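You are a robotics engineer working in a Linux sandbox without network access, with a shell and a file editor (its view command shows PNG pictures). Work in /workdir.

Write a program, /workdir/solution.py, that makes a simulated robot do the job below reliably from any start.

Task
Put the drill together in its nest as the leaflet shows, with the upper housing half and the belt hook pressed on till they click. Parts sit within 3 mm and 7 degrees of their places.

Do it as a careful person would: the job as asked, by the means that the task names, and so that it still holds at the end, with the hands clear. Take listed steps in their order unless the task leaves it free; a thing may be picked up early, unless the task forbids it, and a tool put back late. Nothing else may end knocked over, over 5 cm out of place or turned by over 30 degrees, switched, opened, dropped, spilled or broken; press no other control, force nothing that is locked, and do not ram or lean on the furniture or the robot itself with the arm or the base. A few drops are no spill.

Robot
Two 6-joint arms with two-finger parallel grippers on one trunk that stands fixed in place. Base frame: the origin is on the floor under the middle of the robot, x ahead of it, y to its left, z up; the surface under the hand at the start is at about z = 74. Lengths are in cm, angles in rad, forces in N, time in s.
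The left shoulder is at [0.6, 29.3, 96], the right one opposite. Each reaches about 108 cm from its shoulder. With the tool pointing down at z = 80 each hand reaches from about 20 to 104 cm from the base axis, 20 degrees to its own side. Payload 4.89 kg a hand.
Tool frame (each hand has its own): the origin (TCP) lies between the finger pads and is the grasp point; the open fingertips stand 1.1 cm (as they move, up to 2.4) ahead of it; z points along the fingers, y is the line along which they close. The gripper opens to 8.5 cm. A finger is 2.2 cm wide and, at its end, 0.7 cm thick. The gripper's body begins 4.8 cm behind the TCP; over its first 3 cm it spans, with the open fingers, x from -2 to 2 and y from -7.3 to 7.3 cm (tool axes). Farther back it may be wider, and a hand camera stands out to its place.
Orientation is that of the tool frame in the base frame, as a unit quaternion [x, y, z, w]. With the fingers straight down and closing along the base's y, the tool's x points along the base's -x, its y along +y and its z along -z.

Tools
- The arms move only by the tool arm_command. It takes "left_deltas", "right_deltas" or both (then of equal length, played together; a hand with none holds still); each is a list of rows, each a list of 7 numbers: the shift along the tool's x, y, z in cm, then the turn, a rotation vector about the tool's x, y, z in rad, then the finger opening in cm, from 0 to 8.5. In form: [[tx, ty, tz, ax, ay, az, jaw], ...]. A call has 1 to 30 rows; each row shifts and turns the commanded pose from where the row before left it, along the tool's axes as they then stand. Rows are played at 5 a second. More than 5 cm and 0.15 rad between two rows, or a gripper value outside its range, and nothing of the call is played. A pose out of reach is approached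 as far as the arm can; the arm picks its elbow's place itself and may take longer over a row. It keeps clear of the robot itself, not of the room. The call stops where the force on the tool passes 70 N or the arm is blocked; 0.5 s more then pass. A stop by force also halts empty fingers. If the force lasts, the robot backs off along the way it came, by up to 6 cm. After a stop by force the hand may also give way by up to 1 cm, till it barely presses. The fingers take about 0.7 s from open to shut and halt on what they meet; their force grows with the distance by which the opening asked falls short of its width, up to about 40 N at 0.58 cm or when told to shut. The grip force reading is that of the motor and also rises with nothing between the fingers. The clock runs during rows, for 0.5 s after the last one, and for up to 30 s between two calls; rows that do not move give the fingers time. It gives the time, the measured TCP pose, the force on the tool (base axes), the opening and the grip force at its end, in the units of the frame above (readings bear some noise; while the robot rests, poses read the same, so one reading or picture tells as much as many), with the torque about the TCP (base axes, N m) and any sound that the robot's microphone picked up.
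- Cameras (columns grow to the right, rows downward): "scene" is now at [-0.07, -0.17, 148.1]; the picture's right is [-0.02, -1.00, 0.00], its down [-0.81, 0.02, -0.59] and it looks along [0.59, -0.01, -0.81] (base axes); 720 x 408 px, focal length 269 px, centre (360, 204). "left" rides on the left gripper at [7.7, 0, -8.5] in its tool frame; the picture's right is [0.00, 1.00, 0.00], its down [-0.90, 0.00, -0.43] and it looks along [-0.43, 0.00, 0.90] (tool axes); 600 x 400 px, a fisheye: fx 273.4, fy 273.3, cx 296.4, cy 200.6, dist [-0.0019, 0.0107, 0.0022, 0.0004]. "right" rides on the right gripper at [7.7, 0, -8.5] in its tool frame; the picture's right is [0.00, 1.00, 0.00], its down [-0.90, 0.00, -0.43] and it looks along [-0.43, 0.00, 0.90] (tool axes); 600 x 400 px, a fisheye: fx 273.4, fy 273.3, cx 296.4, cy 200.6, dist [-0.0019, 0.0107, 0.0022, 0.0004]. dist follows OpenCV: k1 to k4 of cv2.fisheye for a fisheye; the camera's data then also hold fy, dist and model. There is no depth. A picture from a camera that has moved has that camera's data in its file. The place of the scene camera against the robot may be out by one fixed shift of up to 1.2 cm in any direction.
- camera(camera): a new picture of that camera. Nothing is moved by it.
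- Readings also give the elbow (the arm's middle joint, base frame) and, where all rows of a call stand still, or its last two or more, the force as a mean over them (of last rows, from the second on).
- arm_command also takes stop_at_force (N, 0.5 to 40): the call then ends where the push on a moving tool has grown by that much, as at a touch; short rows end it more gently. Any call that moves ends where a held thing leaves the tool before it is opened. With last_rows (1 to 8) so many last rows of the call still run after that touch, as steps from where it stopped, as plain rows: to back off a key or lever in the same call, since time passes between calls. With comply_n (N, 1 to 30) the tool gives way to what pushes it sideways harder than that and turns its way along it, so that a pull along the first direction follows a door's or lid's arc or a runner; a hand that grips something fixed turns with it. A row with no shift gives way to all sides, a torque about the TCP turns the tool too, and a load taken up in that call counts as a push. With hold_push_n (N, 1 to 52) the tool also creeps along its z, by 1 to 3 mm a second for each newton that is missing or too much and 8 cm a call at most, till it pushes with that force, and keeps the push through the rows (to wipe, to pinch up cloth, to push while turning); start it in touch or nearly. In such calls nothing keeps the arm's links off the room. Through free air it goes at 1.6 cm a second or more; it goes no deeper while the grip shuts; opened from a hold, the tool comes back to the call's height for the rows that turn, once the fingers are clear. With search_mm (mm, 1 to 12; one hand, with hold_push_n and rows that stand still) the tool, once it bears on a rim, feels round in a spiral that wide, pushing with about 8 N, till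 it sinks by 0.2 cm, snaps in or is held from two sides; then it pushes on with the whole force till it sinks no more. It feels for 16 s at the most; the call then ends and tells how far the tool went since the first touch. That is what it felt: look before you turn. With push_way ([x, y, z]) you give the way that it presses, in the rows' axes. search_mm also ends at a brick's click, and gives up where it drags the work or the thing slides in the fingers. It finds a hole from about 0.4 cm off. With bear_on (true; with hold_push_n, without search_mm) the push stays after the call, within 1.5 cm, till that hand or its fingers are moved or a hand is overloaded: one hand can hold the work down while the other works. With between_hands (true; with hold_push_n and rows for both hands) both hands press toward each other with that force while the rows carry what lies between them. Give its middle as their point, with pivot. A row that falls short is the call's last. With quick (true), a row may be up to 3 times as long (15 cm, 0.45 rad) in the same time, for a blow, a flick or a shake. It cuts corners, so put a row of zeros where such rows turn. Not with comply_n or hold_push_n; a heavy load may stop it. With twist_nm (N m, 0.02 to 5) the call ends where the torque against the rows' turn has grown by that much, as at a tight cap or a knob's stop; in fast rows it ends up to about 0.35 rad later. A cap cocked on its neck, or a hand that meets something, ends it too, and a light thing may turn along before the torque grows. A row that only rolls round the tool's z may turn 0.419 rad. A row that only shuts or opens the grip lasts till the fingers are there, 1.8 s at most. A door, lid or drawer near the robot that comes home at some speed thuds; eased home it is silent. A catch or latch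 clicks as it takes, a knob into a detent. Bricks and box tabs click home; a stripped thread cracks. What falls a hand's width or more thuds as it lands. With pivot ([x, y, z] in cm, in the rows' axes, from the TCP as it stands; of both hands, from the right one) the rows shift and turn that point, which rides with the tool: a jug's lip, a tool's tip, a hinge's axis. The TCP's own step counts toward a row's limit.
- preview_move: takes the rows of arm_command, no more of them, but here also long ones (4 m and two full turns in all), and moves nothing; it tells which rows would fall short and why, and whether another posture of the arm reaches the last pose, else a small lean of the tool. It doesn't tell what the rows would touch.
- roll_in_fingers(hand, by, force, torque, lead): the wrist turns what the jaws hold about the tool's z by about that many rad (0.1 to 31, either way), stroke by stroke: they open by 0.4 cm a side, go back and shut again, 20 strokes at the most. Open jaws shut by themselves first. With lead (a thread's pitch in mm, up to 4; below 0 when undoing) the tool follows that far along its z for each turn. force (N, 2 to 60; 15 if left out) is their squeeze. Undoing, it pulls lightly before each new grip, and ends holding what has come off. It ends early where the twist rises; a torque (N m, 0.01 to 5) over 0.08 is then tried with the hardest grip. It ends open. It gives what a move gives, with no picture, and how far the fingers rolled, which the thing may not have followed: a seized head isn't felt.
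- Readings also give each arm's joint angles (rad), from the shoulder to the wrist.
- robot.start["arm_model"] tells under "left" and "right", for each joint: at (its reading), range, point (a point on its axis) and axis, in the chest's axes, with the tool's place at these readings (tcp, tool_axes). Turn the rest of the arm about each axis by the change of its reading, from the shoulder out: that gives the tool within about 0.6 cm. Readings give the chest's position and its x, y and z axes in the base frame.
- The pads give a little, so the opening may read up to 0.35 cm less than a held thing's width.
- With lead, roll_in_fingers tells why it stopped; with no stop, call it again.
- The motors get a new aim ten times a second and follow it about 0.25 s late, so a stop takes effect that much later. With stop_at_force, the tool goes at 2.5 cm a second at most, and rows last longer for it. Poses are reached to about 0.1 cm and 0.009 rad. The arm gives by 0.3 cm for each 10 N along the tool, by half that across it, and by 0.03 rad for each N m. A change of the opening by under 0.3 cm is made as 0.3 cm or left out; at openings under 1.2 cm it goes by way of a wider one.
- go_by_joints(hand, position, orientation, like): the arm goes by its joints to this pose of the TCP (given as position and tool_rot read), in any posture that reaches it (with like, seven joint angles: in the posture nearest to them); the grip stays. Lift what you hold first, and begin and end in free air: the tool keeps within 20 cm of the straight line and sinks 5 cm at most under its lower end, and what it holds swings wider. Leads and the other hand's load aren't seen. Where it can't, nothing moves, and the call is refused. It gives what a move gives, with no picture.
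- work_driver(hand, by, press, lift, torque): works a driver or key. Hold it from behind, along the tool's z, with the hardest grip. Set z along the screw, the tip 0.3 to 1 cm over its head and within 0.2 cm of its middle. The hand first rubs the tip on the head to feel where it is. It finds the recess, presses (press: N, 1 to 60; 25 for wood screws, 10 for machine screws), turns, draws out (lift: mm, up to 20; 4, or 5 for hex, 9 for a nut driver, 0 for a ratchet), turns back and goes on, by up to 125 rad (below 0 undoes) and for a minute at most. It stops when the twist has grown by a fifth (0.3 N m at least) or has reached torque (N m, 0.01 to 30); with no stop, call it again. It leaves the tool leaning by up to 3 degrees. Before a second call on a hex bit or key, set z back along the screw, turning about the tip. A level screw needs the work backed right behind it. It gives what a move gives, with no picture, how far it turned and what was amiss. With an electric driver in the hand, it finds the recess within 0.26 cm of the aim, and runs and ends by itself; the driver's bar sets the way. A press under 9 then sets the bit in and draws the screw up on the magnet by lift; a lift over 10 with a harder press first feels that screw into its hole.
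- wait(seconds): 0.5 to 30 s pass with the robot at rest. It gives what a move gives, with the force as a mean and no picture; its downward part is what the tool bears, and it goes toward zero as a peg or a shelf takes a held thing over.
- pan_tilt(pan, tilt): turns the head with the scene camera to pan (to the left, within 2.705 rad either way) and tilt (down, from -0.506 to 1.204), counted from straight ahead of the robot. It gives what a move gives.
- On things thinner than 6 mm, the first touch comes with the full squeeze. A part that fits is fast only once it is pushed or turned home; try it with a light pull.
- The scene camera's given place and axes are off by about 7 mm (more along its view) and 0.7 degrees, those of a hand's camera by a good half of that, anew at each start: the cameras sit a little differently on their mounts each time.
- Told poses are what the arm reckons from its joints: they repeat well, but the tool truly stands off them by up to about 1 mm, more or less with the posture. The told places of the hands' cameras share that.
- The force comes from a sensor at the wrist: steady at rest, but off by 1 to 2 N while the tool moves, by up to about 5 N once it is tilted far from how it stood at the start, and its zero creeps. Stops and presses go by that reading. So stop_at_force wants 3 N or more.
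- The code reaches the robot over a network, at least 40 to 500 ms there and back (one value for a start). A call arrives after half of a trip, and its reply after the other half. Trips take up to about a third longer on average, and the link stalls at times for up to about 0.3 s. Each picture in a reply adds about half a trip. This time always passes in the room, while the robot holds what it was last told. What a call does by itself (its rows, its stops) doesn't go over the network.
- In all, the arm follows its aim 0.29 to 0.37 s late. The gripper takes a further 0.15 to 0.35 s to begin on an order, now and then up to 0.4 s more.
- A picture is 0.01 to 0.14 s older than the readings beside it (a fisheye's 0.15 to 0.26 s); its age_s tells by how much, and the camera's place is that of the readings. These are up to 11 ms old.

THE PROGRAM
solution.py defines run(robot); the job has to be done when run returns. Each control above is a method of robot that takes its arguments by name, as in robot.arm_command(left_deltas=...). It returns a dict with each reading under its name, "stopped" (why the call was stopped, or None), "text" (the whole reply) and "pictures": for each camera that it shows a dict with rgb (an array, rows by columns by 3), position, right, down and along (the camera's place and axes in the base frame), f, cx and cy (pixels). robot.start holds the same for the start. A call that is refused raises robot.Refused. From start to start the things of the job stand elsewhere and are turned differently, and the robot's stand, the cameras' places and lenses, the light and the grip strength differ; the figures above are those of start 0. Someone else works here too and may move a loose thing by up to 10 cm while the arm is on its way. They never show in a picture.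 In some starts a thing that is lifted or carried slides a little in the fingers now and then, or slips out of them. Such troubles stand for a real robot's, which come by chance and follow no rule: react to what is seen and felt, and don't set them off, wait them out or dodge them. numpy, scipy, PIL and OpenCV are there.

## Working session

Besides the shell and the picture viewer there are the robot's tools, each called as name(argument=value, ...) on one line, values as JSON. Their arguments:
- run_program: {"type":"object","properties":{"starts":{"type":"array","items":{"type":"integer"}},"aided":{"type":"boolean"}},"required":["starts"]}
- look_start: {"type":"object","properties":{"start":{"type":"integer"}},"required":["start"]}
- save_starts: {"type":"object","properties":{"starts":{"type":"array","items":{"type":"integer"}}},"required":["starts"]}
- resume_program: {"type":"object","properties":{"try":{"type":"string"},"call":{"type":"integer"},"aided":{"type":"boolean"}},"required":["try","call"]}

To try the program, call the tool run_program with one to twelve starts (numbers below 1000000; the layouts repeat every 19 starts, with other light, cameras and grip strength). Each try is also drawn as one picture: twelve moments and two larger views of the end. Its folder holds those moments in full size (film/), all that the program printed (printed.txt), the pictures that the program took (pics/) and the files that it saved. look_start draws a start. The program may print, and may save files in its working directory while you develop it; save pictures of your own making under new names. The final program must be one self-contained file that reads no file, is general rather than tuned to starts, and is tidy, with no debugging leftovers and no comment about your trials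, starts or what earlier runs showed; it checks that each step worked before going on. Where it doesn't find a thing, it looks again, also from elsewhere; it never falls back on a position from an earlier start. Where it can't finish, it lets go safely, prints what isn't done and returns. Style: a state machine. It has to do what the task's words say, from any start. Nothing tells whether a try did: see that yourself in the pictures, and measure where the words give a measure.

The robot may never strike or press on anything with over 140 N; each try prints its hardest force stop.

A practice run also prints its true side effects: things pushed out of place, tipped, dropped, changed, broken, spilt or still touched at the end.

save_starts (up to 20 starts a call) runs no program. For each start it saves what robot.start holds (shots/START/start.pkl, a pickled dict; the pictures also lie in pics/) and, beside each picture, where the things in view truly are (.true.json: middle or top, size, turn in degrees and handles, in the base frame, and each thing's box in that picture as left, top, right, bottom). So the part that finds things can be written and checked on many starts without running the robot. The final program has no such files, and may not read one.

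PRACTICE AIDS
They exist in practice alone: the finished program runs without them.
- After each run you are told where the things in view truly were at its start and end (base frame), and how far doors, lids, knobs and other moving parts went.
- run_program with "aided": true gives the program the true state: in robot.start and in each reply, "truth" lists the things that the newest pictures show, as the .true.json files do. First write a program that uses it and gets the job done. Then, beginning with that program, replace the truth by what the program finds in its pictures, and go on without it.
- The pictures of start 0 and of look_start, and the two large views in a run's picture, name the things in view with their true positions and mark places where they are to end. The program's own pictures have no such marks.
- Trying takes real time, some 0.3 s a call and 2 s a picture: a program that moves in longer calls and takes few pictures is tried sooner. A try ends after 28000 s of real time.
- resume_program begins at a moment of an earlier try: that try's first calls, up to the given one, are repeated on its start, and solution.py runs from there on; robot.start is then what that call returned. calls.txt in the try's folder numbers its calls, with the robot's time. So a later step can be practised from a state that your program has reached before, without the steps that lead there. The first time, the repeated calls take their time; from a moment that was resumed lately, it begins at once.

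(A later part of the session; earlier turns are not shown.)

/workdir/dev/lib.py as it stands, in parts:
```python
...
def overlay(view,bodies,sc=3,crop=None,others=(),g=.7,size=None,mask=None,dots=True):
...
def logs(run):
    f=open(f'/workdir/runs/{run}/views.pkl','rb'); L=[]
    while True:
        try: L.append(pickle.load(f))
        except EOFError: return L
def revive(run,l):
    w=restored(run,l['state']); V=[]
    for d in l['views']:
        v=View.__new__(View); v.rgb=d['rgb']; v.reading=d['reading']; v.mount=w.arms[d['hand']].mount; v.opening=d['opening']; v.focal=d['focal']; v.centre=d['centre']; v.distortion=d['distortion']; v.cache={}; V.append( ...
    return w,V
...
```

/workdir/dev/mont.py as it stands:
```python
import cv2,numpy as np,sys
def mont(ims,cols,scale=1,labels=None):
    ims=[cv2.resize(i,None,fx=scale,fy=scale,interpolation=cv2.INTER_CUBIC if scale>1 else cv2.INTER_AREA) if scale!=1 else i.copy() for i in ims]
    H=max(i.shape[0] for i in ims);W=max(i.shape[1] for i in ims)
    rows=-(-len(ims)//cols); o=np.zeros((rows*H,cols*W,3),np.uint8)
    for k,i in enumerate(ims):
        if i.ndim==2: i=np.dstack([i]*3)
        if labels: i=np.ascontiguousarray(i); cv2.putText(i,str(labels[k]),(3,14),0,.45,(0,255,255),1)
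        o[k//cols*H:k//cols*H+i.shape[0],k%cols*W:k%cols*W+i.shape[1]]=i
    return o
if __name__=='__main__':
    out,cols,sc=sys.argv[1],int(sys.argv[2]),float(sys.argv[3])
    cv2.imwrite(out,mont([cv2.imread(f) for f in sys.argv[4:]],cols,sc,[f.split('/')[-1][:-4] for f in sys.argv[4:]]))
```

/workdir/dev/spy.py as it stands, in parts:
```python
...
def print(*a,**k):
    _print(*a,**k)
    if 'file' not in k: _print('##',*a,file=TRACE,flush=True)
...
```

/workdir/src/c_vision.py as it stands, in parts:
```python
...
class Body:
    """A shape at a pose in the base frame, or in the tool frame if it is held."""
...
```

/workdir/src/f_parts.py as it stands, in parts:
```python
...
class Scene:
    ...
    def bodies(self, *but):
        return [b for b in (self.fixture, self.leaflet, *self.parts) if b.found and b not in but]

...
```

View /workdir/runs/021_start30/film.png

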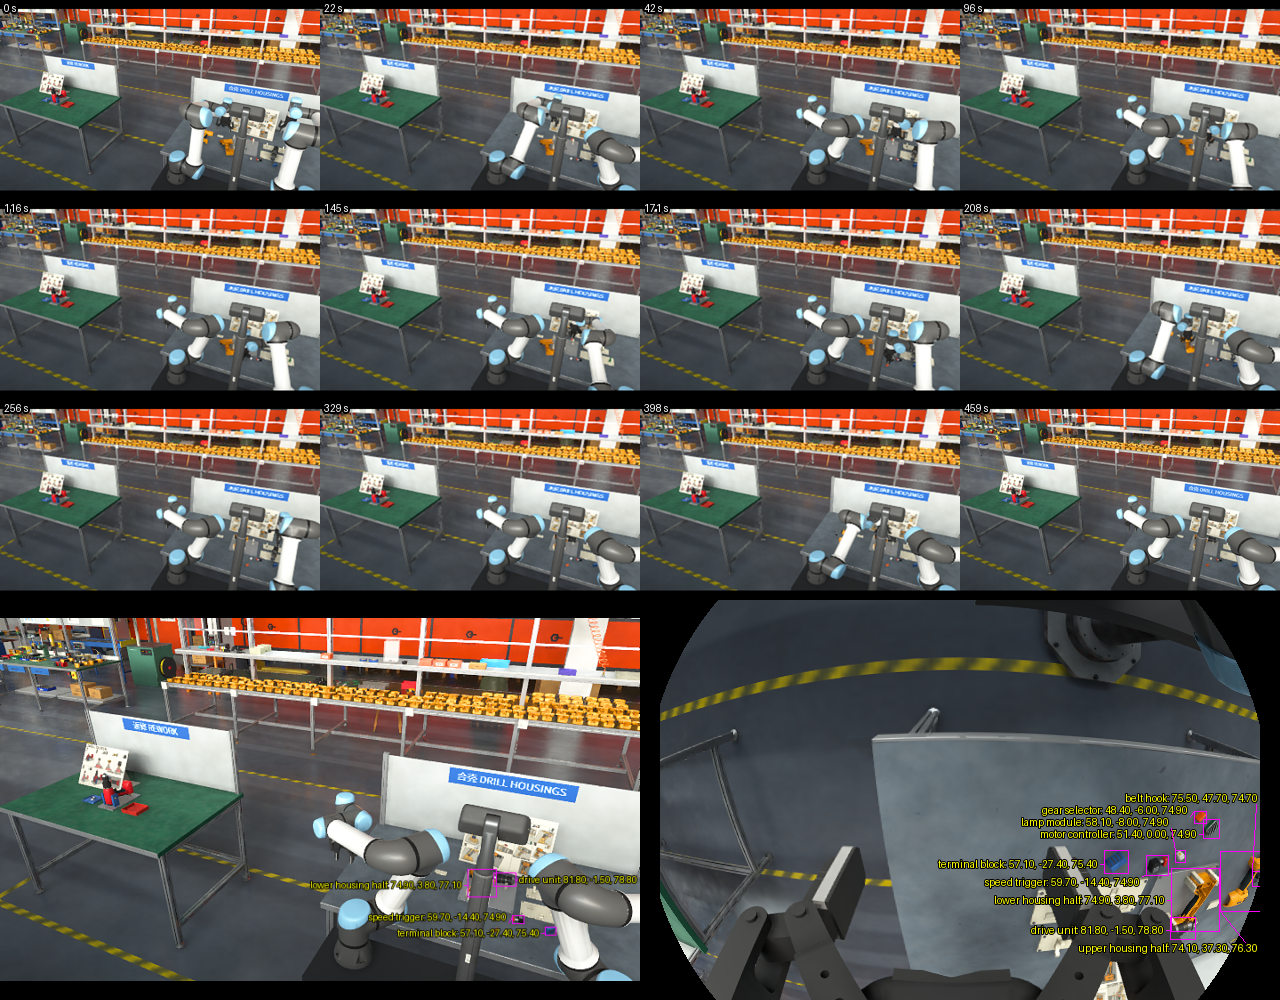

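```bash
cd /workdir; cat dev/lib.py; cat src/b_models.py
```

```text
import sys,pickle,glob,json,os
sys.path.insert(0,'/workdir/dev')
for _f in sorted(glob.glob('/workdir/src/*.py')): exec(compile(open(_f).read(),_f,'exec'))
def note(*a,**k): pass
from mont import mont
np.set_printoptions(precision=3,suppress=True,linewidth=160)
def load(f,ba=True):
    L=pickle.load(open(f'/workdir/runs/{f}/log.pkl','rb')); M={'left':Mount(),'right':Mount()}
    V=[]
    for l in L:
        v=View(l['pic'],M[l['hand']],l['w']); v.tag=l['tag']; v.truth={t['name']:t for t in l['truth'] or []}; v.l=l; V.append(v)
    if os.path.exists(f'/workdir/runs/{f}/cal.pkl'):
        C=pickle.load(open(f'/workdir/runs/{f}/cal.pkl','rb'))
        for h in M: M[h].pose=C[h][0]
        for v in V: v.F=C[v.l['hand']][1]
    elif os.path.exists(f'/workdir/runs/{f}/mount.pkl'): V[0].mount.pose=pickle.load(open(f'/workdir/runs/{f}/mount.pkl','rb'))
    elif ba and os.path.exists(f'/workdir/runs/{f}/ba.pkl'):
        x=pickle.load(open(f'/workdir/runs/{f}/ba.pkl','rb'))[0]
        if np.linalg.norm(x[:3])<1: V[0].mount.pose=pose_of(x[:3],spin(x[3:]))
    return V
def gam(i,g=.7): return (255*(i/255.)**g).astype(np.uint8)
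def overlay(view,bodies,sc=3,crop=None,others=(),g=.7,size=None,mask=None,dots=True):
    im=gam(view.rgb,g)[...,::-1]
    if crop is not None:
        c,r=crop; c=np.asarray(c); px=view.pixels(c); rp=int(r*273/np.linalg.norm(c-view.eye))+1; x0,y0=int(px[0])-rp,int(px[1])-rp
        if size: sc=size/(2*rp)
        im=cv2.warpAffine(im,np.array([[sc,0,-x0*sc+(sc-1)/2],[0,sc,-y0*sc+(sc-1)/2]]),(int(round(2*rp*sc)),)*2,flags=cv2.INTER_CUBIC)
    else: x0=y0=0; im=cv2.resize(im,None,fx=sc,fy=sc,interpolation=cv2.INTER_CUBIC)
    im=np.ascontiguousarray(im)
    for k,b in enumerate(bodies):
        s=edges_in_view(view,b,list(others)+list(bodies))
        for p in (view.pixels(carry(b.pose_in(view),b.shape.points[s]))-[x0,y0])*sc+(sc-1)/2:
            cv2.circle(im,(int(p[0]*16),int(p[1]*16)),12 if sc>2 else 6,[(255,0,255),(0,255,0),(255,255,0),(0,0,255)][k%4],-1,shift=4)
    return im
def fitparams(make,th,groups,reaches=(4,3,2,1.5,1.5),mounts=(),sig=.3,fixed=(),lens=False,verbose=True,mask=None):
    """make(th)->Shape ; groups: list of (views, body, leeway, others). Optimises shape parameters, poses, mounts."""
    th=dict(th); names=[k for k in th if k not in fixed]; th0=dict(th); nb=len(groups); pri=[g[1].pose.copy() for g in groups]
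    spread=np.concatenate([g[2] for g in groups]+[leeway(.6,.6,.7,.7)]*len(mounts)+[np.full(len(names),sig)]+([np.array([3,3,3,.02])] if lens else []))
    K=1/np.maximum(spread,1e-5)**2; k0=6*(nb+len(mounts)); tot=np.zeros(4)
    for reach in reaches:
        sh=make(th); dS=[(make({**th,n:th[n]+1e-3}).segments-sh.segments)/1e-3 for n in names]
        dP=np.array([d[sh.index,0]*(1-sh.share[:,None])+d[sh.index,1]*sh.share[:,None] for d in dS]).reshape(len(names),len(sh.index),3)
        R=[];Mi=[];W=[]
        for i,(views,b,_,others) in enumerate(groups):
            b.shape=sh
            for v in views:
                s=edges_in_view(v,b,others)
                if len(s)<4: continue
                pose=b.pose_in(v); pts,px,n,sl=edge_geometry(v,pose,sh,s); off,sure=edge_offsets(v,px,n,reach)
                row=np.zeros((len(s),len(spread))); fr=v.tool[:3,:3] if b.held else np.eye(3)
                row[:,6*i:6*i+6]=np.c_[sl@fr,np.cross(pts-pose[:3,3],sl)@fr]
                if v.mount in mounts:
                    k=6*(nb+list(mounts).index(v.mount)); fr=v.told[:3,:3]; row[:,k:k+6]=-np.c_[sl@fr,np.cross(pts-v.eye,sl)@fr]
                row[:,k0:k0+len(names)]=np.einsum('pnk,nk->np',dP[:,s],sl@pose[:3,:3])
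                if lens:
                    d=px-v.centre; row[:,-4:]=np.c_[n,(d*n).sum(1)/273,(d*n).sum(1)*(d**2).sum(1)/273**2]
                R.append(row);Mi.append(off);W.append(sure*.5)
        R=np.vstack(R);Mi=np.concatenate(Mi);W=np.concatenate(W)
        drift=np.concatenate([step_between(p,g[1].pose) for p,g in zip(pri,groups)]+[step_between(np.eye(4),m.pose) for m in mounts]+[np.array([th[n]-th0[n] for n in names])]+([tot] if lens else []))
        st=np.zeros(len(spread))
        for sc in (.7*reach,.4*reach,.3*reach):
            w=W/(1+((Mi-R@st)/sc)**2)**2; H=(R.T*w)@R+np.diag(K); st=np.linalg.solve(H,R.T@(w*Mi)-K*drift)
        for t,c in zip([g[1] for g in groups]+list(mounts),st[:k0].reshape(-1,6)): t.pose=nudged(t.pose,c)
        for n,d in zip(names,st[k0:]): th[n]+=d
        if lens:
            tot+=st[-4:]
            for v in {id(v):v for g in groups for v in g[0]}.values(): v.centre=v.centre+st[-4:-2]; v.focal=v.focal+st[-2]; v.distortion=v.distortion+[st[-1],0,0,0]
    sh=make(th)
    for g in groups: g[1].shape=sh
    if verbose:
        sd=np.sqrt(np.diag(np.linalg.inv(H)))[k0:]
        print('res',np.median(abs(Mi[W>.3])).round(2),'n',len(Mi),'lens',tot if lens else '')
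        print(', '.join(f"{n}={th[n]:.2f}"+('?' if e>.03 else '') for n,e in zip(names,sd)))
        for g in groups: print(' pose',g[1].pose[:3,3],Rotation.from_matrix(g[1].pose[:3,:3]).as_euler('xyz',degrees=True))
        for m in mounts: print(' mount',m.pose[:3,3],np.degrees(step_between(np.eye(4),m.pose)[3:]))
    return th
RUNS=[r.split('/')[-1] for r in sorted(glob.glob('/workdir/runs/01[012]_start*'),key=lambda r:int(r.split('start')[1]))]
def err(p,pose,t):
    c=carry(pose,p.shape.middle); d=c-t['centre']
    best=None
    for tw in p.twins:
        R=(pose@tw)[:3,:3]; tilt=np.degrees(np.arccos(np.clip(R[2,2],-1,1))); yaw=(heading(R[:,0])-t['yaw']+180)%360-180
        if 'drive' in p.name: tilt=t['tilt']
        if abs(R[2,0])>.9: yaw=0
        e=abs(tilt-t['tilt'])+abs(yaw)
        if best is None or e<best[0]: best=(e,tilt-t['tilt'],yaw)
    return d,best[1],best[2]
class FakeRobot:
    class Refused(Exception): pass
    def __init__(s): s.start=pickle.load(open('/workdir/shots/0/start.pkl','rb'))
def restored(run,n):
    d=pickle.load(open(f'/workdir/runs/{run}/state_{n}.pkl','rb')) if isinstance(n,int) else n
    w=Job(FakeRobot()); P=w.scene.parts
    if d['plan']:
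        a,p,g,wd,o,t,f=d['plan'][:7]; w.plan=Plan(w.arms[a],P[p],Grip(g,wd,d['plan'][7] if len(d['plan'])>7 else carry(g,(0,0,finger_reach(wd)-.4)),0,f),o,t,f)
    for a,(p,b,o,j,l) in zip(w.arms,d['m']):
        a.mount.pose,a.mount.bias,a.offset,a.jaw=p,b,o,j
        if l is not None: a.load=Body(w.plan.part.shape,l,True)
    for b,(p,f,s,l) in zip([w.scene.fixture,w.scene.leaflet]+P,d['b']): b.pose,b.found,b.seated,b.last_seen=p,f,s,l
    w.part=None if d['part'] is None else P[d['part']]; w.final=d['final']
    if 'r' in d: w.arms[0].readings.update(d['r'])
    return w
def put_arm(arm,pose,width=None):
    arm.offset=np.zeros(6); p=shift(*-arm.mount.bias)@pose
    arm.readings[arm.name+'_position']=p[:3,3]; arm.readings[arm.name+'_tool_rot']=Rotation.from_matrix(p[:3,:3]).as_quat()
    if width is not None: arm.readings[arm.name+'_grip_width']=width
def logs(run):
    f=open(f'/workdir/runs/{run}/views.pkl','rb'); L=[]
    while True:
        try: L.append(pickle.load(f))
        except EOFError: return L
def revive(run,l):
    w=restored(run,l['state']); V=[]
    for d in l['views']:
        v=View.__new__(View); v.rgb=d['rgb']; v.reading=d['reading']; v.mount=w.arms[d['hand']].mount; v.opening=d['opening']; v.focal=d['focal']; v.centre=d['centre']; v.distortion=d['distortion']; v.cache={}; V.append(v)
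    return w,V
def pics(run,M=None):
    M=M or {'left':Mount(),'right':Mount()}; V=[]
    for f in sorted(glob.glob(f'/workdir/runs/{run}*/pics/*.json')):
        h=f[:-5].split('_')[-1]
        if h not in M: continue
        d=json.load(open(f)); d['rgb']=cv2.imread(f[:-5]+'.png')[...,::-1].copy(); V.append(View(d,M[h],8.5))
    return V
# ----------------------------------------------------------------------------
# Models of the hand, the fixtures and the parts.
# ----------------------------------------------------------------------------

def finger_reach(opening):
    """How far the fingertips stand ahead of the TCP; they swing out as they close."""
    return np.sqrt(5.715 ** 2 - (opening / 2 - 0.6) ** 2) - 3.28


def hand_solids(opening):
    half, tip = opening / 2, finger_reach(opening)
    solids = [prism([(-3.4, -12), (-4.2, -7.5), (-2.2, -4.7), (2.2, -4.7), (4.2, -7.5), (3.4, -12)],
                    -2.1, 2.1, "black", axis=0)]
    for s in (-1, 1):
        solids += [
            box(about(1.1), sorted((s * half, s * (half + 0.66))), (tip - 3.74, tip), "black"),
            prism([(s * (half + 0.7), tip - 0.5), (s * (half + 1.35), tip - 0.7),
                   (s * (half + 1.5), tip - 3.75), (s * (half + 0.7), tip - 3.75)], -0.8, 0.8, "black", axis=0),
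            prism([(s * (half + 0.2), tip - 3.7), (s * (half + 1.4), tip - 3.4), (s * 2.2, -7.2),
                   (s * 0.7, -7.2)], -2, 2, "black", axis=0),
            prism([(s * (half + 1.0), tip - 3.7), (s * (half + 3.0), tip - 3.8), (s * 7.0, -8),
                   (s * 5.2, -8)], -1.6, 1.6, "black", axis=0)]
    return solids


@functools.lru_cache(maxsize=None)
def hand_shape(opening):
    """The gripper with its camera and wrist, for keeping clear of things."""
    bulk = [prism(circle(4.2, count=8), -30, -9.5, "black"),
            box((3, 9.8), about(1.5), (-11.8, -8.2), "black"),
            box((-5.6, -3), about(1.8), (-12, -8.4), "black")]
    return Shape(hand_solids(opening) + bulk, spacing=0.5, patch=2.5)


def pads_shape(opening):
    """The fingers with the edges of their pads, which the camera always has in sight."""
    solids = hand_solids(opening)
    for i, solid in enumerate(solids):
        solid.shown = i in (1, 5)
    return Shape([s for s in solids if s.corners[:, 0].max() > 1], spacing=0.15, patch=3)


def leaflet_shape():
    return Shape([prism([(-9.65, 0), (9.65, 0), (3.8, 26.5)], -21, 21, "paper", axis=0)],
                 spacing=1.0, patch=2.0)


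def post(axis, face, side, middle, half):
    """A post of the nest: its chamfered face stands at `face`, its back towards `side`."""
    outline = [(face, 0.7), (face, 4.57), (face + 0.4 * side, 5.18),
               (face + 0.81 * side, 5.18), (face + 0.81 * side, 0.7)]
    return prism(outline, *about(half, middle), "cream", axis=axis)


def walls(xs, ys, top, width=0.22):
    """The four walls of a pocket on the tray, from its inside."""
    wide = np.add(xs, (-width, width))
    sides = [(wide, (ys[0] - width, ys[0])), (wide, (ys[1], ys[1] + width)),
             ((wide[0], xs[0]), ys), ((xs[1], wide[1]), ys)]
    return [box(*side, (0.5, top), "cream") for side in sides]


def saddle(xs, middle, radius, axis_height, floor):
    """A half ring on a block, which bears the drive unit."""
    angles = np.radians(np.linspace(-172, -8, 6))
    ring = np.c_[np.cos(angles), np.sin(angles)]
    inner, outer = (ring * r + (middle, axis_height) for r in (radius, radius + 0.8))
    pieces = [prism([inner[i], inner[i + 1], outer[i + 1], outer[i]], *xs, "cream", axis=0)
              for i in range(5)]
    return pieces + [box(xs, about(2.25, middle), (floor, axis_height - radius), "cream")]


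BENCH = ((-63, 69), (-35, 37))
PLATES = [((-9.2, 15.19), (-11.29, 12.32), 0.7, "plate"),
          ((18, 44.96), (-10.68, -0.3), 0.52, "cream"),
          ((19.69, 41.27), (3.92, 11.1), 0.52, "cream")]


def fixture_shape():
    """The nest, the tray and the cradle, which are bolted down together."""
    solids = [box(xs, ys, (0, top), colour) for xs, ys, top, colour in PLATES]
    solids += [box(about(0.35, x), about(0.35, y), (top, top + 0.25), "metal", shown=False)
               for xs, ys, top, _ in PLATES
               for x, y in rectangle(np.add(xs, (0.8, -0.8)), np.add(ys, (0.8, -0.8)))]
    solids += [post(1, -5.27, -1, -8.52, 0.75), post(1, 3.66, 1, -8.52, 0.75),
               post(1, -7.08, -1, 7.33, 1.0), post(0, -9.74, -1, -4.1, 0.7),
               post(0, -9.74, -1, 2.49, 0.7), post(0, 10.4, 1, -1.61, 1.0),
               post(0, 4.43, -1, 3.79, 0.61),
               box((-2.61, -0.62), (5.91, 8.7), (0.7, 1.42), "cream"),
               box((3.48, 4.09), (6.15, 8.5), (0.7, 1.69), "cream"),
               box((-23.8, -17.8), (5.4, 8.25), (0, 0.65), "cream"),
               box(about(0.93, 41.47), about(0.63, -7.95), (0.5, 1.9), "cream")]
    solids += saddle((9.8, 11), 7.33, 2.15, 4.8, 0.7)
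    solids += saddle((22.3, 23.3), 7.5, 1.95, 3.6, 0.5) + saddle((36.2, 37.2), 7.5, 2.15, 3.6, 0.5)
    for xs, ys in [((20.85, 23.15), (-4.95, -2.0)), ((30.4, 32.62), (-5.5, -1.87)),
                   ((38.05, 41.92), (-3.78, -2.22)), ((26.35, 27.7), (-9.1, -7.45)),
                   ((34.18, 36.82), (-8.62, -7.92))]:
        solids += walls(xs, ys, 1.0)
    return Shape(solids, spacing=0.5, patch=1.0)


BARREL = [(-6.2, 5.15, 8.6, 2.0), (-5.8, 4.27, 9.45, 2.52), (-4.58, 3.95, 9.74, 3.11),
          (-2, 3.86, 9.85, 3.3), (2, 3.9, 9.8, 3.2), (4.5, 4.06, 9.66, 2.95),
          (5.7, 4.24, 9.46, 2.75), (6.2, 4.46, 9.22, 2.42)]
HANDLE = [(4.2, -2.9, 2.45, 2.63), (2.85, -2.47, 1.5, 2.18), (-0.4, -3.2, 1, 2.3),
          (-3.3, -3.77, 0.22, 2.16), (-5.1, -3.96, 0.22, 2.21), (-6.5, -4.1, 1, 2.82)]
FOOT = [(-6.2, -4.05, 1.7, 2.8), (-7.05, -4.2, 3.6, 3.45), (-8.1, -4.35, 4.41, 4.0),
        (-10.14, -4.35, 4.41, 4.0)]


def lower_half_shape():
    """The open half. Its inside counts as filled up to the rims of the pockets."""
    solids = []
    for axis, stations, power in ((0, BARREL, 2.6), (1, HANDLE, 2.55), (1, FOOT, 6.2)):
        below = [(place, a, b, 0.4 - height) for place, a, b, height in stations]
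        solids += loft(axis, below, power, ["orange"] * (len(below) - 1), base=-0.4, shown=False)
    rims = [[(-6.11, 8.56), (-5.71, 9.32), (-4.6, 9.6), (-2, 9.71), (0.4, 9.72)],
            [(3.2, 9.58), (4.5, 9.52), (5.7, 9.33), (6.15, 9.11)],
            [(6.15, 4.57), (5.7, 4.37), (4.5, 4.2), (0.45, 4)],
            [(-2, 3.99), (-4.51, 4.08), (-5.72, 4.38), (-6.12, 5.09)],
            [(-2.67, 3.85), (-2.33, 2.84), (-3.3, -1.41), (-3.63, -3.3), (-3.96, -6.4),
             (-4.21, -8.11), (-4.23, -10), (-2.35, -10.02)],
            [(2.1, 3.9), (1.36, 2.84)],
            [(1.08, 1.45), (0.86, -0.39), (0.08, -3.3), (0.08, -5.12), (0.86, -6.51)],
            [(3.54, -7.16), (4.27, -8.12), (4.28, -10), (2.4, -10.01)]]
    pockets = [((-1.92, 0.34), (0.21, 3.07)), ((-2.71, -0.56), (-4.55, -0.97)),
               ((-2.45, 1.3), (-9.5, -8.01)), ((2.29, 3.54), (-9.23, -7.67)),
               ((0.6, 3.09), (9.38, 9.89))]
    lines = [e for rim in rims for e in strip(rim, 0.29, 0)]
    lines += [e for xs, ys in pockets for e in frame(xs, ys, 0.15, -0.38)]
    for pin in ((-3.87, 4.58), (-1.78, -5.65), (-3.36, -8.74)):
        solids.append(prism(circle(0.25, pin, 6), -0.4, 0.5, "orange", shown=False))
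        lines += line(circle(0.39, pin, 8), 0, True)
    return Shape(solids, lines, spacing=0.25, patch=0.7)


def upper_half_shape():
    solids = loft(0, BARREL, 2.6, ["dark"] * 2 + ["orange"] * 5, seams=(2, 7))
    solids += loft(1, HANDLE, 2.55, ["orange"] + ["dark"] * 3 + ["orange"], seams=(1, 4))
    solids += loft(1, FOOT, 6.2, ["orange"] * 3, seams=(3,))
    solids.append(box((-0.33, 0.54), (-9.31, -8.5), (3.9, 4.55), "orange"))
    stripe = [(2.85, -1.21, 0.2, 2.11), (-0.4, -1.88, -0.36, 2.3), (-3.3, -2.51, -1.05, 2.14),
              (-5.1, -2.62, -1.12, 2.1)]
    solids += loft(1, [(y, a, b, 0.2) for y, a, b, _ in stripe], 9, ["orange"] * 3, base=2.1, shown=False)
    lines = line([(a, y, z) for y, a, _, z in stripe]) + line([(b, y, z) for y, _, b, z in stripe])
    lines += line(rectangle((-0.88, 2.11), (6.53, 7.41)), 3.28, True)
    lines += line(circle(0.24, (-1.77, -5.64), 6), 2.43, True)
    lines += line(circle(0.24, (-3.38, -8.76), 6), 3.9, True)
    for x in -3.95 + 0.54 * np.arange(4):
        lines += strip([(x, 5.95), (x, 7.8)], 0.22, 3.21)
    return Shape(solids, lines, spacing=0.25, patch=0.7)


def drive_shape():
    pieces = [(-9.6, 1.8, 1.8, "black"), (-8.94, 1.8, 1.8, "metal"), (-7.37, 1.8, 1.8, "metal"),
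              (-5.64, 1.8, 1.8, "metal"), (-5.3, 2.25, 2.25, "black"), (-2.78, 2.25, 2.25, "metal"),
              (-1.82, 2.25, 2.25, "black"), (-0.85, 1.79, 1.79, "metal"), (0.97, 2.52, 2.28, "black"),
              (3.3, 2.1, 2.07, "black"), (7.78, 1.6, 0.55, "metal")]
    ends = [piece[0] for piece in pieces[1:]] + [8.95]
    return Shape([cone((x, end), (first, last), colour)
                  for (x, first, last, colour), end in zip(pieces, ends)], spacing=0.4, patch=0.8)


def trigger_shape():
    button = [(1.45, -0.9), (1.96, -0.9), (2.2, -0.66), (2.2, 1.05), (1.96, 1.29), (1.45, 1.29),
              (1.21, 1.05), (1.21, -0.66)]
    return Shape([box((-2.25, -0.22), about(1.32), about(0.93), "black"),
                  box((-1.96, -0.53), (-1.01, 0.4), (0.93, 0.96), "metal"),
                  box((-0.22, 1.21), (0.19, 0.84), about(0.15), "metal"),
                  prism(button, -0.45, 0.45, "red", smooth=True)], spacing=0.15)


def controller_shape():
    fins = [box(about(1.0), about(0.09, 0.517 * i), (0.08, 0.88), "metal") for i in range(-3, 4)]
    return Shape([box(about(1.0), about(1.7), (-0.87, -0.06), "green"),
                  box(about(1.0), about(1.68), (-0.06, 0.08), "metal")] + fins, spacing=0.2)


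def terminal_shape():
    strips = [box(about(0.12, x), about(0.63), about(1.02), "gold") for x in (-1.2, -0.4, 0.4, 1.2)]
    return Shape([box(about(1.76), about(0.62), about(1.37), "blue")] + strips, spacing=0.2)


def lamp_shape():
    return Shape([box(about(0.53), about(0.675), about(0.92), "white"),
                  box(about(0.54), about(0.31), about(0.31), "yellow")], spacing=0.12)


def selector_shape():
    return Shape([box(about(1.175), (-0.45, 0), about(0.85), "ember"),
                  box(about(0.56), (0, 0.45), about(0.28), "ember")], spacing=0.15)


def bar_shape():
    return Shape([box(about(0.49), about(0.29), about(2.74), "green"),
                  box(about(0.71), about(0.43), about(0.55), "green")], spacing=0.2)


def hook_shape():
    strap = [(-1.38, 0.56), (0.47, 0.56), (1.67, -0.56), (2.07, -0.56), (2.86, 0.08)]
    return Shape([box(about(0.84), (-2.86, -1.38), (-0.7, 0.6), "black")]
                 + [prism([a, b, (b[0], b[1] - 0.1), (a[0], a[1] - 0.1)], -0.71, 0.71, "metal", axis=0)
                    for a, b in zip(strap, strap[1:])], spacing=0.15)
```

```bash
cd /workdir; cat src/c_vision.py src/d_search.py
```

```text
# ----------------------------------------------------------------------------
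# Pictures, and fitting shapes to their edges.
# ----------------------------------------------------------------------------

TOOL_IN_CAMERA = inverse(pose_of((7.7, 0, -8.5), np.array(
    [[0, 1, 0], unit([-0.9022, 0, -0.4313]), unit([-0.4313, 0, 0.9022])]).T))
OPPONENT = np.float32([[0.33, 0.34, 0.33], [0.6, -0.6, 0], [0.3, 0.3, -0.6]])


class Mount:
    """Where a hand's camera truly sits, relative to where it is told to be, and the
    small shift that makes this arm's readings agree with the other's."""

    def __init__(self):
        self.pose = np.eye(4)
        self.bias = np.zeros(3)
        self.rays = None


class View:
    """One picture of a hand's fisheye camera."""

    def __init__(self, picture, mount, opening):
        self.rgb, self.mount, self.opening = picture["rgb"], mount, opening
        u, _, vt = np.linalg.svd(np.array([picture[k] for k in ("right", "down", "along")]))
        self.reading = pose_of(picture["position"], (u @ vt).T)
        self.focal = np.float32([picture["f"], picture.get("fy", picture["f"])])
        self.centre = np.float32([picture["cx"], picture["cy"]])
        self.distortion = np.float32(picture.get("dist", np.zeros(4)))
        self.cache = {}

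    @property
    def told(self):
        return shift(*self.mount.bias) @ self.reading

    @property
    def tool(self):
        return self.told @ TOOL_IN_CAMERA

    @property
    def camera(self):
        return self.told @ self.mount.pose

    @property
    def eye(self):
        return self.camera[:3, 3]

    def image_of(self, local):
        """The pixels of points given in the camera's frame."""
        off_axis = np.hypot(local[..., 0], local[..., 1]) + 1e-9
        angle = np.arctan2(off_axis, local[..., 2])
        k, square = self.distortion, angle * angle
        bent = angle * (1 + square * (k[0] + square * (k[1] + square * (k[2] + square * k[3]))))
        return local[..., :2] * (bent / off_axis)[..., None] * self.focal + self.centre

    def pixels(self, points):
        return self.image_of(carry(inverse(self.camera), points))

    def local_rays(self):
        """The direction of each pixel in the camera's frame."""
        if self.mount.rays is None:
            flat = (np.indices(self.rgb.shape[1::-1]).T - self.centre) / self.focal
            bent = np.linalg.norm(flat, axis=-1, keepdims=True) + 1e-9
            angle, k = bent, self.distortion
            for _ in range(6):
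                square = angle * angle
                angle = bent / (1 + square * (k[0] + square * (k[1] + square * (k[2] + square * k[3]))))
            self.mount.rays = np.float32(np.concatenate([flat / bent * np.sin(angle), np.cos(angle)], -1))
        return self.mount.rays

    @staticmethod
    def sample(image, pixels, blend=cv2.INTER_LINEAR):
        """The image's values at an array of pixels; 0 outside the image."""
        flat = pixels.reshape(-1, 2).astype(np.float32)
        count = len(flat)
        grid = np.zeros((count // 512 + 1, 512, 2), np.float32)
        grid.reshape(-1, 2)[:count] = flat
        values = cv2.remap(image, grid, None, blend)
        return values.reshape(-1, *image.shape[2:])[:count].reshape(pixels.shape[:-1] + image.shape[2:])

    def remembered(self, key, make):
        if key not in self.cache:
            self.cache[key] = make()
        return self.cache[key]

    def lit(self):
        """The mask of pixels within the lens's circle."""
        def make():
            mask = np.zeros(self.rgb.shape[:2], np.uint8)
            cv2.circle(mask, tuple(int(c) for c in self.centre), 296, 1, -1)
            mask[:2] = mask[-2:] = mask[:, :2] = mask[:, -2:] = 0
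            return mask
        return self.remembered("lit", make)

    def outline(self, solids, pose, grow):
        """The mask of pixels that the solids cover."""
        mask = np.zeros(self.rgb.shape[:2], np.uint8)
        for solid in solids:
            ends = np.array([e[:2] for e in solid.edges])
            points = np.concatenate([ends[:, 0] + t * (ends[:, 1] - ends[:, 0]) for t in (0, 0.5, 1)])
            pixels = self.pixels(carry(pose, points)).clip(-2000, 2000)
            cv2.fillConvexPoly(mask, cv2.convexHull(np.int32(pixels * 8)), 1, shift=3)
        return cv2.dilate(mask, np.ones((2 * grow + 1,) * 2, np.uint8))

    def free(self):
        """The mask of pixels that the hand does not cover."""
        def make():
            return self.lit() & (1 - self.outline(hand_solids(self.opening), self.tool, 2))
        return self.remembered(("free", self.mount.pose.round(2).tobytes()), make)

    def gradients(self, blur):
        """The gradients of brightness and of two colour differences, along u and v."""
        def make():
            image = cv2.GaussianBlur(self.rgb.astype(np.float32) @ OPPONENT.T, (0, 0), blur)
            return [cv2.Scharr(image, -1, *way) / 32 for way in ((1, 0), (0, 1))]
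        return self.remembered(("gradients", blur), make)

    def edge_fields(self):
        """The cosine and sine of twice the gradient's direction, fading off the edges."""
        def make():
            gu, gv = self.gradients(0.7)
            cos, sin = (gu * gu - gv * gv).sum(2), 2 * (gu * gv).sum(2)
            ridge = cv2.dilate(np.hypot(cos, sin), np.ones((3, 3), np.uint8)) + 16
            return cos / ridge, sin / ridge
        return self.remembered("edges", make)

    def edge_strength(self, pixels, normals, blur):
        """How strong an edge across the given normals is at the pixels."""
        gu, gv = (self.sample(g, pixels) for g in self.gradients(blur))
        nu, nv = normals[..., :1].astype(np.float32), normals[..., 1:].astype(np.float32)
        across, along = gu * nu + gv * nv, gv * nu - gu * nv
        return np.sqrt((across * across - along * along).sum(-1).clip(0))


class Body:
    """A shape at a pose in the base frame, or in the tool frame if it is held."""

    def __init__(self, shape, pose, held=False, name=None):
        self.shape, self.pose, self.held, self.name = shape, np.array(pose), held, name

    def pose_in(self, view):
        return view.tool @ self.pose if self.held else self.pose

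    @property
    def position(self):
        return self.pose[:3, 3]

    @property
    def middle(self):
        return carry(self.pose, self.shape.middle)

    def lowest(self):
        return carry(self.pose, self.shape.corners)[:, 2].min()


def unhidden(view, points, others):
    """Which points in the base frame none of the other bodies hides in the view."""
    clear = np.ones(len(points), bool)
    eye = view.eye
    sight = unit(points - eye)
    for other in others:
        pose = other.pose_in(view)
        towards = pose[:3, 3] - eye
        near = clear & (np.linalg.norm(np.cross(sight, towards), axis=1) < other.shape.radius)
        if near.any():
            back = inverse(pose)
            clear[near] = ~other.shape.hides(carry(back, points[near]), carry(back, eye))
    return clear


def edges_in_view(view, body, others=()):
    """The indices of the body's edge points that the view shows."""
    pose = body.pose_in(view)
    seen = body.shape.edges_seen(carry(inverse(pose), view.eye))
    points = carry(pose, body.shape.points[seen])
    mask = view.lit() if body.name == "fingers" else view.free()
    inside = view.sample(mask, view.pixels(points), cv2.INTER_NEAREST) > 0
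    seen, points = seen[inside], points[inside]
    return seen[unhidden(view, points, [o for o in others if o is not body])]


def edge_geometry(view, pose, shape, seen):
    """For edge points: their places, pixels, normals in the picture, and the
    gradient in space of their pixel along that normal."""
    points = carry(pose, shape.points[seen])
    moved = view.pixels(points + np.vstack([np.zeros(3), 0.01 * np.eye(3)])[:, None])
    slopes = (moved[1:] - moved[0]) / 0.01
    tangents = np.einsum("nk,knj->nj", shape.tangents[seen] @ pose[:3, :3].T, slopes)
    normals = unit(tangents)[:, ::-1] * [1, -1]
    return points, moved[0], normals, np.einsum("knj,nj->nk", slopes, normals)


def edge_offsets(view, pixels, normals, reach):
    """How far along each normal the likeliest edge lies, and how sure that is."""
    blur = 0.7 if reach < 5 else 1.2
    step = max(0.5, reach / 12)
    along = np.arange(-reach - step, reach + 1.5 * step, step)
    strength = view.edge_strength(pixels[:, None] + along[:, None] * normals[:, None],
                                  normals[:, None], blur)
    before, middle, after = strength[:, :-2], strength[:, 1:-1], strength[:, 2:]
    peak = (middle >= before) & (middle > after)
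    merit = peak * middle / (middle + 12) * np.exp(-(along[1:-1] / reach) ** 2)
    best = merit.argmax(1)
    rows = np.arange(len(best))
    a, b, c = before[rows, best], middle[rows, best], after[rows, best]
    offsets = along[1:-1][best] + step * 0.5 * (a - c) / np.minimum(a - 2 * b + c, -1e-6)
    return offsets, peak[rows, best] * b * b / (b * b + 25)


def fit(views, bodies, leeways, reaches=(4, 3, 2, 2, 1.5), others=(), mounts=(), priors=None):
    """Move the bodies, and the given camera mounts, till their edges lie on those in
    the views. leeways and priors tell how far each body may be from which pose."""
    priors = priors or [b.pose.copy() for b in bodies]
    spread = np.concatenate(list(leeways) + [leeway(0.6, 0.6, 0.7, 0.7)] * len(mounts))
    stiffness = 1 / np.maximum(spread, 1e-5) ** 2
    seen = {}
    for round_, reach in enumerate(reaches):
        rows, misses, weights = [], [], []
        for (i, body), (j, view) in itertools.product(enumerate(bodies), enumerate(views)):
            if round_ % 3 == 0:
                seen[i, j] = edges_in_view(view, body, list(others) + list(bodies))
            if len(seen[i, j]) < 4:
                continue
            pose = body.pose_in(view)
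            points, pixels, normals, slopes = edge_geometry(view, pose, body.shape, seen[i, j])
            offsets, sure = edge_offsets(view, pixels, normals, reach)
            row = np.zeros((len(points), len(spread)))
            frame = view.tool[:3, :3] if body.held else np.eye(3)
            row[:, 6 * i:6 * i + 6] = np.c_[slopes @ frame, np.cross(points - pose[:3, 3], slopes) @ frame]
            if view.mount in mounts:
                k = 6 * (len(bodies) + list(mounts).index(view.mount))
                frame = view.told[:3, :3]
                row[:, k:k + 6] = -np.c_[slopes @ frame, np.cross(points - view.eye, slopes) @ frame]
            rows.append(row)
            misses.append(offsets)
            weights.append(sure * 0.5)
        if not rows:
            return
        rows, misses, weights = np.vstack(rows), np.concatenate(misses), np.concatenate(weights)
        drift = np.concatenate([step_between(p, b.pose) for p, b in zip(priors, bodies)]
                               + [step_between(np.eye(4), m.pose) for m in mounts])
        step = np.zeros(len(spread))
        for scale in (0.7 * reach, 0.4 * reach, 0.3 * reach):
            weight = weights / (1 + ((misses - rows @ step) / scale) ** 2) ** 2
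            step = np.linalg.solve((rows.T * weight) @ rows + np.diag(stiffness),
                                   rows.T @ (weight * misses) - stiffness * drift)
        for thing, change in zip(list(bodies) + list(mounts), step.reshape(-1, 6)):
            thing.pose = nudged(thing.pose, change)

# ----------------------------------------------------------------------------
# Searching the pictures for things.
# ----------------------------------------------------------------------------

# Colours relative to the mat on the table, as logarithms: brightness and its spread,
# red over green, green over blue, and the spreads of saturation and of hue.
COLOURS = {
    "table": (-0.05, 0.2, 0.0, 0.0, 0.018, 0.018),
    "glow": (-0.3, 0.3, 0.08, 0.07, 0.07, 0.025),
    "plate": (0.12, 0.23, 0.06, 0.06, 0.022, 0.022),
    "cream": (0.42, 0.27, 0.1, 0.16, 0.04, 0.02),
    "paper": (0.55, 0.25, 0.08, 0.11, 0.05, 0.03),
    "white": (0.52, 0.24, 0.08, 0.09, 0.035, 0.022),
    "metal": (-0.08, 0.38, 0.07, 0.06, 0.03, 0.024),
    "black": (-0.85, 0.24, 0.06, 0.05, 0.03, 0.028),
    "dark": (-0.72, 0.22, -0.01, 0.03, 0.07, 0.07),
    "yellow": (0.17, 0.3, 0.13, 0.38, 0.17, 0.04),
    "gold": (-0.4, 0.3, -0.05, -0.1, 0.3, 0.12),
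    "blue": (-0.15, 0.24, -0.36, -0.35, 0.16, 0.06),
    "green": (-0.48, 0.35, -0.36, 0.3, 0.22, 0.11),
    "ember": (-0.15, 0.26, 0.8, 0.58, 0.28, 0.1),
    "red": (-0.35, 0.26, 1.12, 0.16, 0.33, 0.07),
    "orange": (-0.25, 0.45, 0.49, 1.35, 0.55, 0.13),
}


def likelihood(tints, colour):
    """The logarithm of how likely each pixel's tint is for a colour."""
    light, light_spread, a, b, along, across = COLOURS[colour]
    u, v = map(float, unit((a + 1e-6, b)))
    da, db = tints[1] - a, tints[2] - b
    square = (((tints[0] - light) / light_spread) ** 2 + ((da * u + db * v) / along) ** 2
              + ((db * u - da * v) / across) ** 2)
    return -5 * np.log1p(square / 7) - float(np.log(light_spread * along * across))


def grown(image, pixels):
    return cv2.dilate(image, np.ones((2 * pixels + 1,) * 2, np.uint8))


class Backdrop:
    """What a view would show if only the known bodies were there."""

    def __init__(self, view, bodies):
        self.view = view
        faces, planes, colours = self.draw(bodies)
        rays = view.local_rays() @ np.float32(view.camera[:3, :3].T)
        planes = np.float32(np.c_[planes[:, :3], planes[:, :3] @ view.eye + planes[:, 3]])[faces]
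        slopes = np.minimum(np.einsum("ijk,ijk->ij", planes[..., :3], rays), -1e-3)
        self.ranges = -planes[..., 3] / slopes * view.free()
        names, labels = np.unique(colours, return_inverse=True)
        masks = {name: np.uint8(labels == i)[faces] for i, name in enumerate(names)}
        masks["glow"] = masks["table"] & grown(masks.get("orange", masks["table"] * 0), 30)
        mat = (masks["table"] & view.free() > 0) & (self.ranges < 1.8 * (view.eye[2] - TABLE))
        logs = np.log(cv2.GaussianBlur(np.float32(view.rgb), (0, 0), 0.6) + 10)
        logs -= np.median(logs[mat if mat.sum() > 500 else view.free() > 0][::7], axis=0)
        self.tints = logs.mean(2), logs[..., 0] - logs[..., 1], logs[..., 1] - logs[..., 2]
        self.plain = np.float32(view.free() & (1 - grown(masks.get("paper", masks["table"] * 0), 6)))
        self.seams = np.float32(grown(faces, 2) != cv2.erode(faces, np.ones((5, 5), np.uint8)))
        self.busy = cv2.GaussianBlur(np.hypot(*view.edge_fields()) ** 2 * (1 - self.seams), (0, 0), 2)
        self.expected = np.full(faces.shape, -1, np.float32)
        for name in COLOURS:
            usual = grown(masks[name], 2) * (1.2 - 2 * self.busy).clip(0, 1) if name in masks else 0
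            self.expected = np.maximum(self.expected, likelihood(self.tints, name) - 3 * (1 - usual))

    def draw(self, bodies):
        """The image of face numbers, with each face's plane and colour."""
        view, found = self.view, []
        for body in bodies:
            shape, pose = body.shape, body.pose_in(view)
            points = carry(pose, shape.face_points)
            pixels = np.int32(view.pixels(points).clip(-2000, 2000) * 8)
            planes = shape.face_planes @ inverse(pose)
            for i in np.flatnonzero(planes @ np.r_[view.eye, 1] > 0):
                span = slice(*shape.face_starts[i:i + 2])
                found.append((points[span, 2].max() + 0.1 * planes[i, 2], pixels[span], planes[i],
                              shape.face_colours[i]))
        found.sort(key=lambda face: face[0])
        faces = np.zeros(view.rgb.shape[:2], np.uint16)
        for number, face in enumerate(found, 1):
            cv2.fillPoly(faces, [face[1]], number, shift=3)
        return faces, np.array([np.r_[UP, -TABLE]] + [f[2] for f in found]), ["table"] + [f[3] for f in found]

    def hints(self, colour, window=np.s_[:, :]):
        """From -1 to 1: how much better a colour explains each pixel than the backdrop."""
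        odds = likelihood([t[window] for t in self.tints], colour)
        return np.tanh((odds - self.expected[window]) / 2.5) * self.plain[window]

    def edges(self, window=np.s_[:, :]):
        """The edges as two fields, the cosine and sine of twice their direction."""
        weights = self.plain[window] * (1 - 0.6 * self.seams[window])
        return [field[window] * weights for field in self.view.edge_fields()]


class Evidence:
    """The signs of a shape around a place in one view."""

    def __init__(self, backdrop, shape, place, reach):
        self.view, self.shape = backdrop.view, shape
        distance = np.linalg.norm(place - self.view.eye)
        self.scale = self.view.focal[0] / distance
        half = 1.3 * self.scale * reach + 4
        size = np.array(self.view.rgb.shape[1::-1])
        middle = self.view.pixels(place)
        self.low = np.int32(middle - half).clip(0, size - 8)
        high = np.int32(middle + half).clip(self.low + 8, size)
        window = np.s_[self.low[1]:high[1], self.low[0]:high[0]]
        self.maps = backdrop.edges(window) + [backdrop.hints(c, window) for c in shape.colours]
        self.ranges = np.pad(backdrop.ranges[window][1:-1, 1:-1], 1)
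        self.blurred = functools.lru_cache(maxsize=2)(self.blur)

    def blur(self, blur):
        """The maps, blurred by a length in space; edges keep their height."""
        sigma = max(blur * self.scale, 0.6)
        maps = np.array([cv2.GaussianBlur(m, (0, 0), sigma) for m in self.maps])
        maps[:2] *= np.hypot(sigma, 0.9) / 0.9
        maps[:2] /= np.maximum(np.hypot(*maps[:2]), 1)
        return maps.reshape(len(maps), -1)

    def measure(self, poses, marks, blur):
        """For each pose: the colour signs and the area in sight, the edge signs and
        the length of edge in sight, and the whole area."""
        local = np.float32(inverse(self.view.camera) @ poses)
        maps, looked_up = self.blurred(blur), []
        for rows in marks:
            points = carry(local, rows[..., :3])
            pixels = self.view.image_of(points)
            cells = np.int32(pixels + 0.5 - self.low).clip(0, np.array(self.ranges.shape[::-1]) - 1)
            cells = cells[..., 1] * self.ranges.shape[1] + cells[..., 0]
            distances = np.sqrt(np.einsum("...k,...k", points, points))
            looked_up.append((pixels, cells, distances < self.ranges.ravel()[cells] + 0.3 + 2 * blur))
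        (_, skin, skin_shown), (starts, edge, edge_shown), (ends, _, _) = looked_up
        areas, lengths = marks[0][..., 3] * skin_shown, marks[1][..., 3] * edge_shown
        du, dv = np.moveaxis(ends - starts, -1, 0)
        along = (maps[0][edge] * (dv * dv - du * du) - maps[1][edge] * 2 * du * dv) / (du * du + dv * dv + 1e-9)
        colour = maps[2 + np.int32(marks[0][..., 4]), skin]
        sums = colour * areas, areas, along * lengths, lengths, marks[0][..., 3]
        return np.array([s.sum(-1) for s in sums])

    def roughly(self, poses, blur):
        sights = np.einsum("nji,nj->ni", poses[:, :3, :3], self.view.eye - poses[:, :3, 3]) - self.shape.middle
        keys, which = np.unique(np.int8(np.round(4 * unit(sights))), axis=0, return_inverse=True)
        marks = zip(*(self.shape.marks_towards(tuple(key)) for key in keys))
        return self.measure(poses, [np.array(rows)[which.ravel()] for rows in marks], blur)

    def exactly(self, pose):
        marks = self.shape.marks(carry(inverse(pose), self.view.eye))
        return self.measure(pose[None], [rows[None] for rows in marks], 0.0)[:, 0]


class Match:
    """How well a pose of a shape agrees with the evidence."""

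    def __init__(self, pose, evidence):
        self.pose = pose
        weights = unit([e.scale for e in evidence]) ** 2
        sums = weights @ np.array([e.exactly(pose) for e in evidence])
        self.merit = merit(evidence[0].shape, sums)
        colour, area, edges, length, whole = sums
        self.share = area / (whole + 0.01)
        self.quality = 0.5 * colour / (area + 0.3) + edges / (length + 1)


def merit(shape, sums):
    colour, _, edges, length, _ = sums
    return colour + (0.3 + 0.04 * shape.radius) * (edges - 0.15 * length)


def nudged_all(poses, steps):
    moved = poses.copy()
    moved[:, :3, 3] += steps[:, :3]
    moved[:, :3, :3] = spin(steps[:, 3:]) @ poses[:, :3, :3]
    return moved


def best_distinct(shape, poses, merits, count, distance):
    """The best poses that differ from each other."""
    corners = carry(poses, shape.middle + (shape.high - shape.low) / 2 * np.array([[1, 1, 1], [1, -1, -1], [-1, 1, -1]]))
    left, chosen = np.argsort(-merits), []
    while len(left) and len(chosen) < count:
        chosen.append(left[0])
        left = left[np.linalg.norm(corners[left] - corners[left[0]], axis=2).max(1) > distance]
    return poses[chosen]


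def coarseness(shape):
    return 0.17 + 0.03 * np.linalg.norm(shape.high - shape.low)


def locate(shape, guesses, backdrops, others, freedom):
    """The best match of a shape near the guessed poses. freedom tells how far its
    height and lean may be from the guesses."""
    middles = carry(guesses, shape.middle[None])[:, 0]
    place = middles.mean(0)
    radius = np.linalg.norm(shape.high - shape.low) / 2
    reach = radius + np.linalg.norm(middles - place, axis=1).max() + 0.5
    evidence = [Evidence(b, shape, place, reach) for b in backdrops]
    weights = unit([e.scale for e in evidence]) ** 2

    def merits(poses, blur):
        return np.concatenate([
            sum(w * merit(shape, e.roughly(poses[i:i + 1500], blur)) for w, e in zip(weights, evidence))
            for i in range(0, len(poses), 1500)])

    random = np.random.default_rng(0)
    blur, poses = coarseness(shape), guesses
    for count in (16, 8, 4):
        poses = best_distinct(shape, poses, merits(poses, blur), count, 2.5 * blur)
        spread = np.minimum(freedom, 1.2 * blur * np.repeat([1, 1.2 / radius], 3))
        for _ in range(3):
            steps = random.normal(size=(len(poses), 36, 6)) * spread
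            tried = merits(nudged_all(np.repeat(poses, 36, 0), steps.reshape(-1, 6)), blur)
            best = np.argsort(-tried.reshape(-1, 36), axis=1)[:, :5, None]
            poses = nudged_all(poses, np.take_along_axis(steps, best, 1).mean(1))
            poses[:, 2, 3] += (TABLE - 0.1 - carry(poses, shape.corners)[..., 2].min(1)).clip(0)
        blur /= 2
    matches = []
    for pose in best_distinct(shape, poses, merits(poses, blur), 3, 4 * blur):
        body = Body(shape, pose)
        first = np.clip(3 * blur * max(e.scale for e in evidence), 3, 12)
        fit([b.view for b in backdrops], [body], [np.minimum(freedom, leeway(4 * blur, 4 * blur, 6, 6))],
            np.geomspace(first, 1.5, 6), others)
        matches.append(Match(body.pose, evidence))
    return max(matches, key=lambda match: match.merit)


def likely_places(shape, backdrops, plane, count):
    """Where on a plane over the bench the colours and edges of a shape gather."""
    size = np.sort(shape.high - shape.low)[1:].prod() ** 0.5
    cell = 0.25 + size / 30
    grid = carry(plane, np.stack(np.meshgrid(*(np.arange(*span, cell) for span in BENCH), [0]), -1)[:, :, 0])
    total, weight = 0.0, 1e-6
    for backdrop in backdrops:
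        view = backdrop.view
        signs = np.max([backdrop.hints(c) for c in shape.colours], axis=0).clip(0)
        signs += backdrop.busy
        pixels, distances = view.pixels(grid), np.linalg.norm(grid - view.eye, axis=2)
        shown = view.sample(backdrop.ranges * backdrop.plain, pixels, cv2.INTER_NEAREST) > distances - 0.5
        total += view.sample(cv2.GaussianBlur(signs, (0, 0), 1), pixels) * shown / distances ** 3
        weight += shown / distances ** 3
    near, far = (cv2.GaussianBlur(total / weight, (0, 0), share * size / cell) for share in (0.3, 0.8))
    signs = np.float32(near - far)
    peaks = np.argwhere(signs == grown(signs, int(0.5 * size / cell) + 1))
    return [grid[i, j] for i, j in peaks[np.argsort(-signs[tuple(peaks.T)])[:count]]]
```

```bash
cd /workdir/; export OMP_NUM_THREADS=1 OPENBLAS_NUM_THREADS=1; cat > dev/t11.py <<'EOF'
from lib import *
run=sys.argv[1]; ims=[]
for l in logs(run):
    if l['tag']==sys.argv[2] and sys.argv[3] in l['name']:
        w,V=revive(run,l); p=[q for q in w.scene.parts if q.name==l['name']][0]
        print(l['n'],{k:v for k,v in l['truth'][p.name].items() if k!='box'})
        for v in V:
            b=Body(p.shape,l['pose'])
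            ims+=[overlay(v,[],crop=(b.middle,p.shape.radius+1),size=640),overlay(v,[b],crop=(b.middle,p.shape.radius+1),size=640,others=w.scene.bodies(p))]
cv2.imwrite('v/a.png',mont(ims,2) if False else np.vstack([np.hstack(ims[i:i+2]) for i in range(0,len(ims),2)]))
EOF
python dev/t11.py 021_start30 seat drive
```

```text
122 {'name': 'drive unit', 'centre': [81.8, -1.5, 78.8], 'size': [19.4, 5.1, 5.1], 'yaw': -90.0, 'tilt': 18, 'foot_top_z': [75.6, 82.0]}
```

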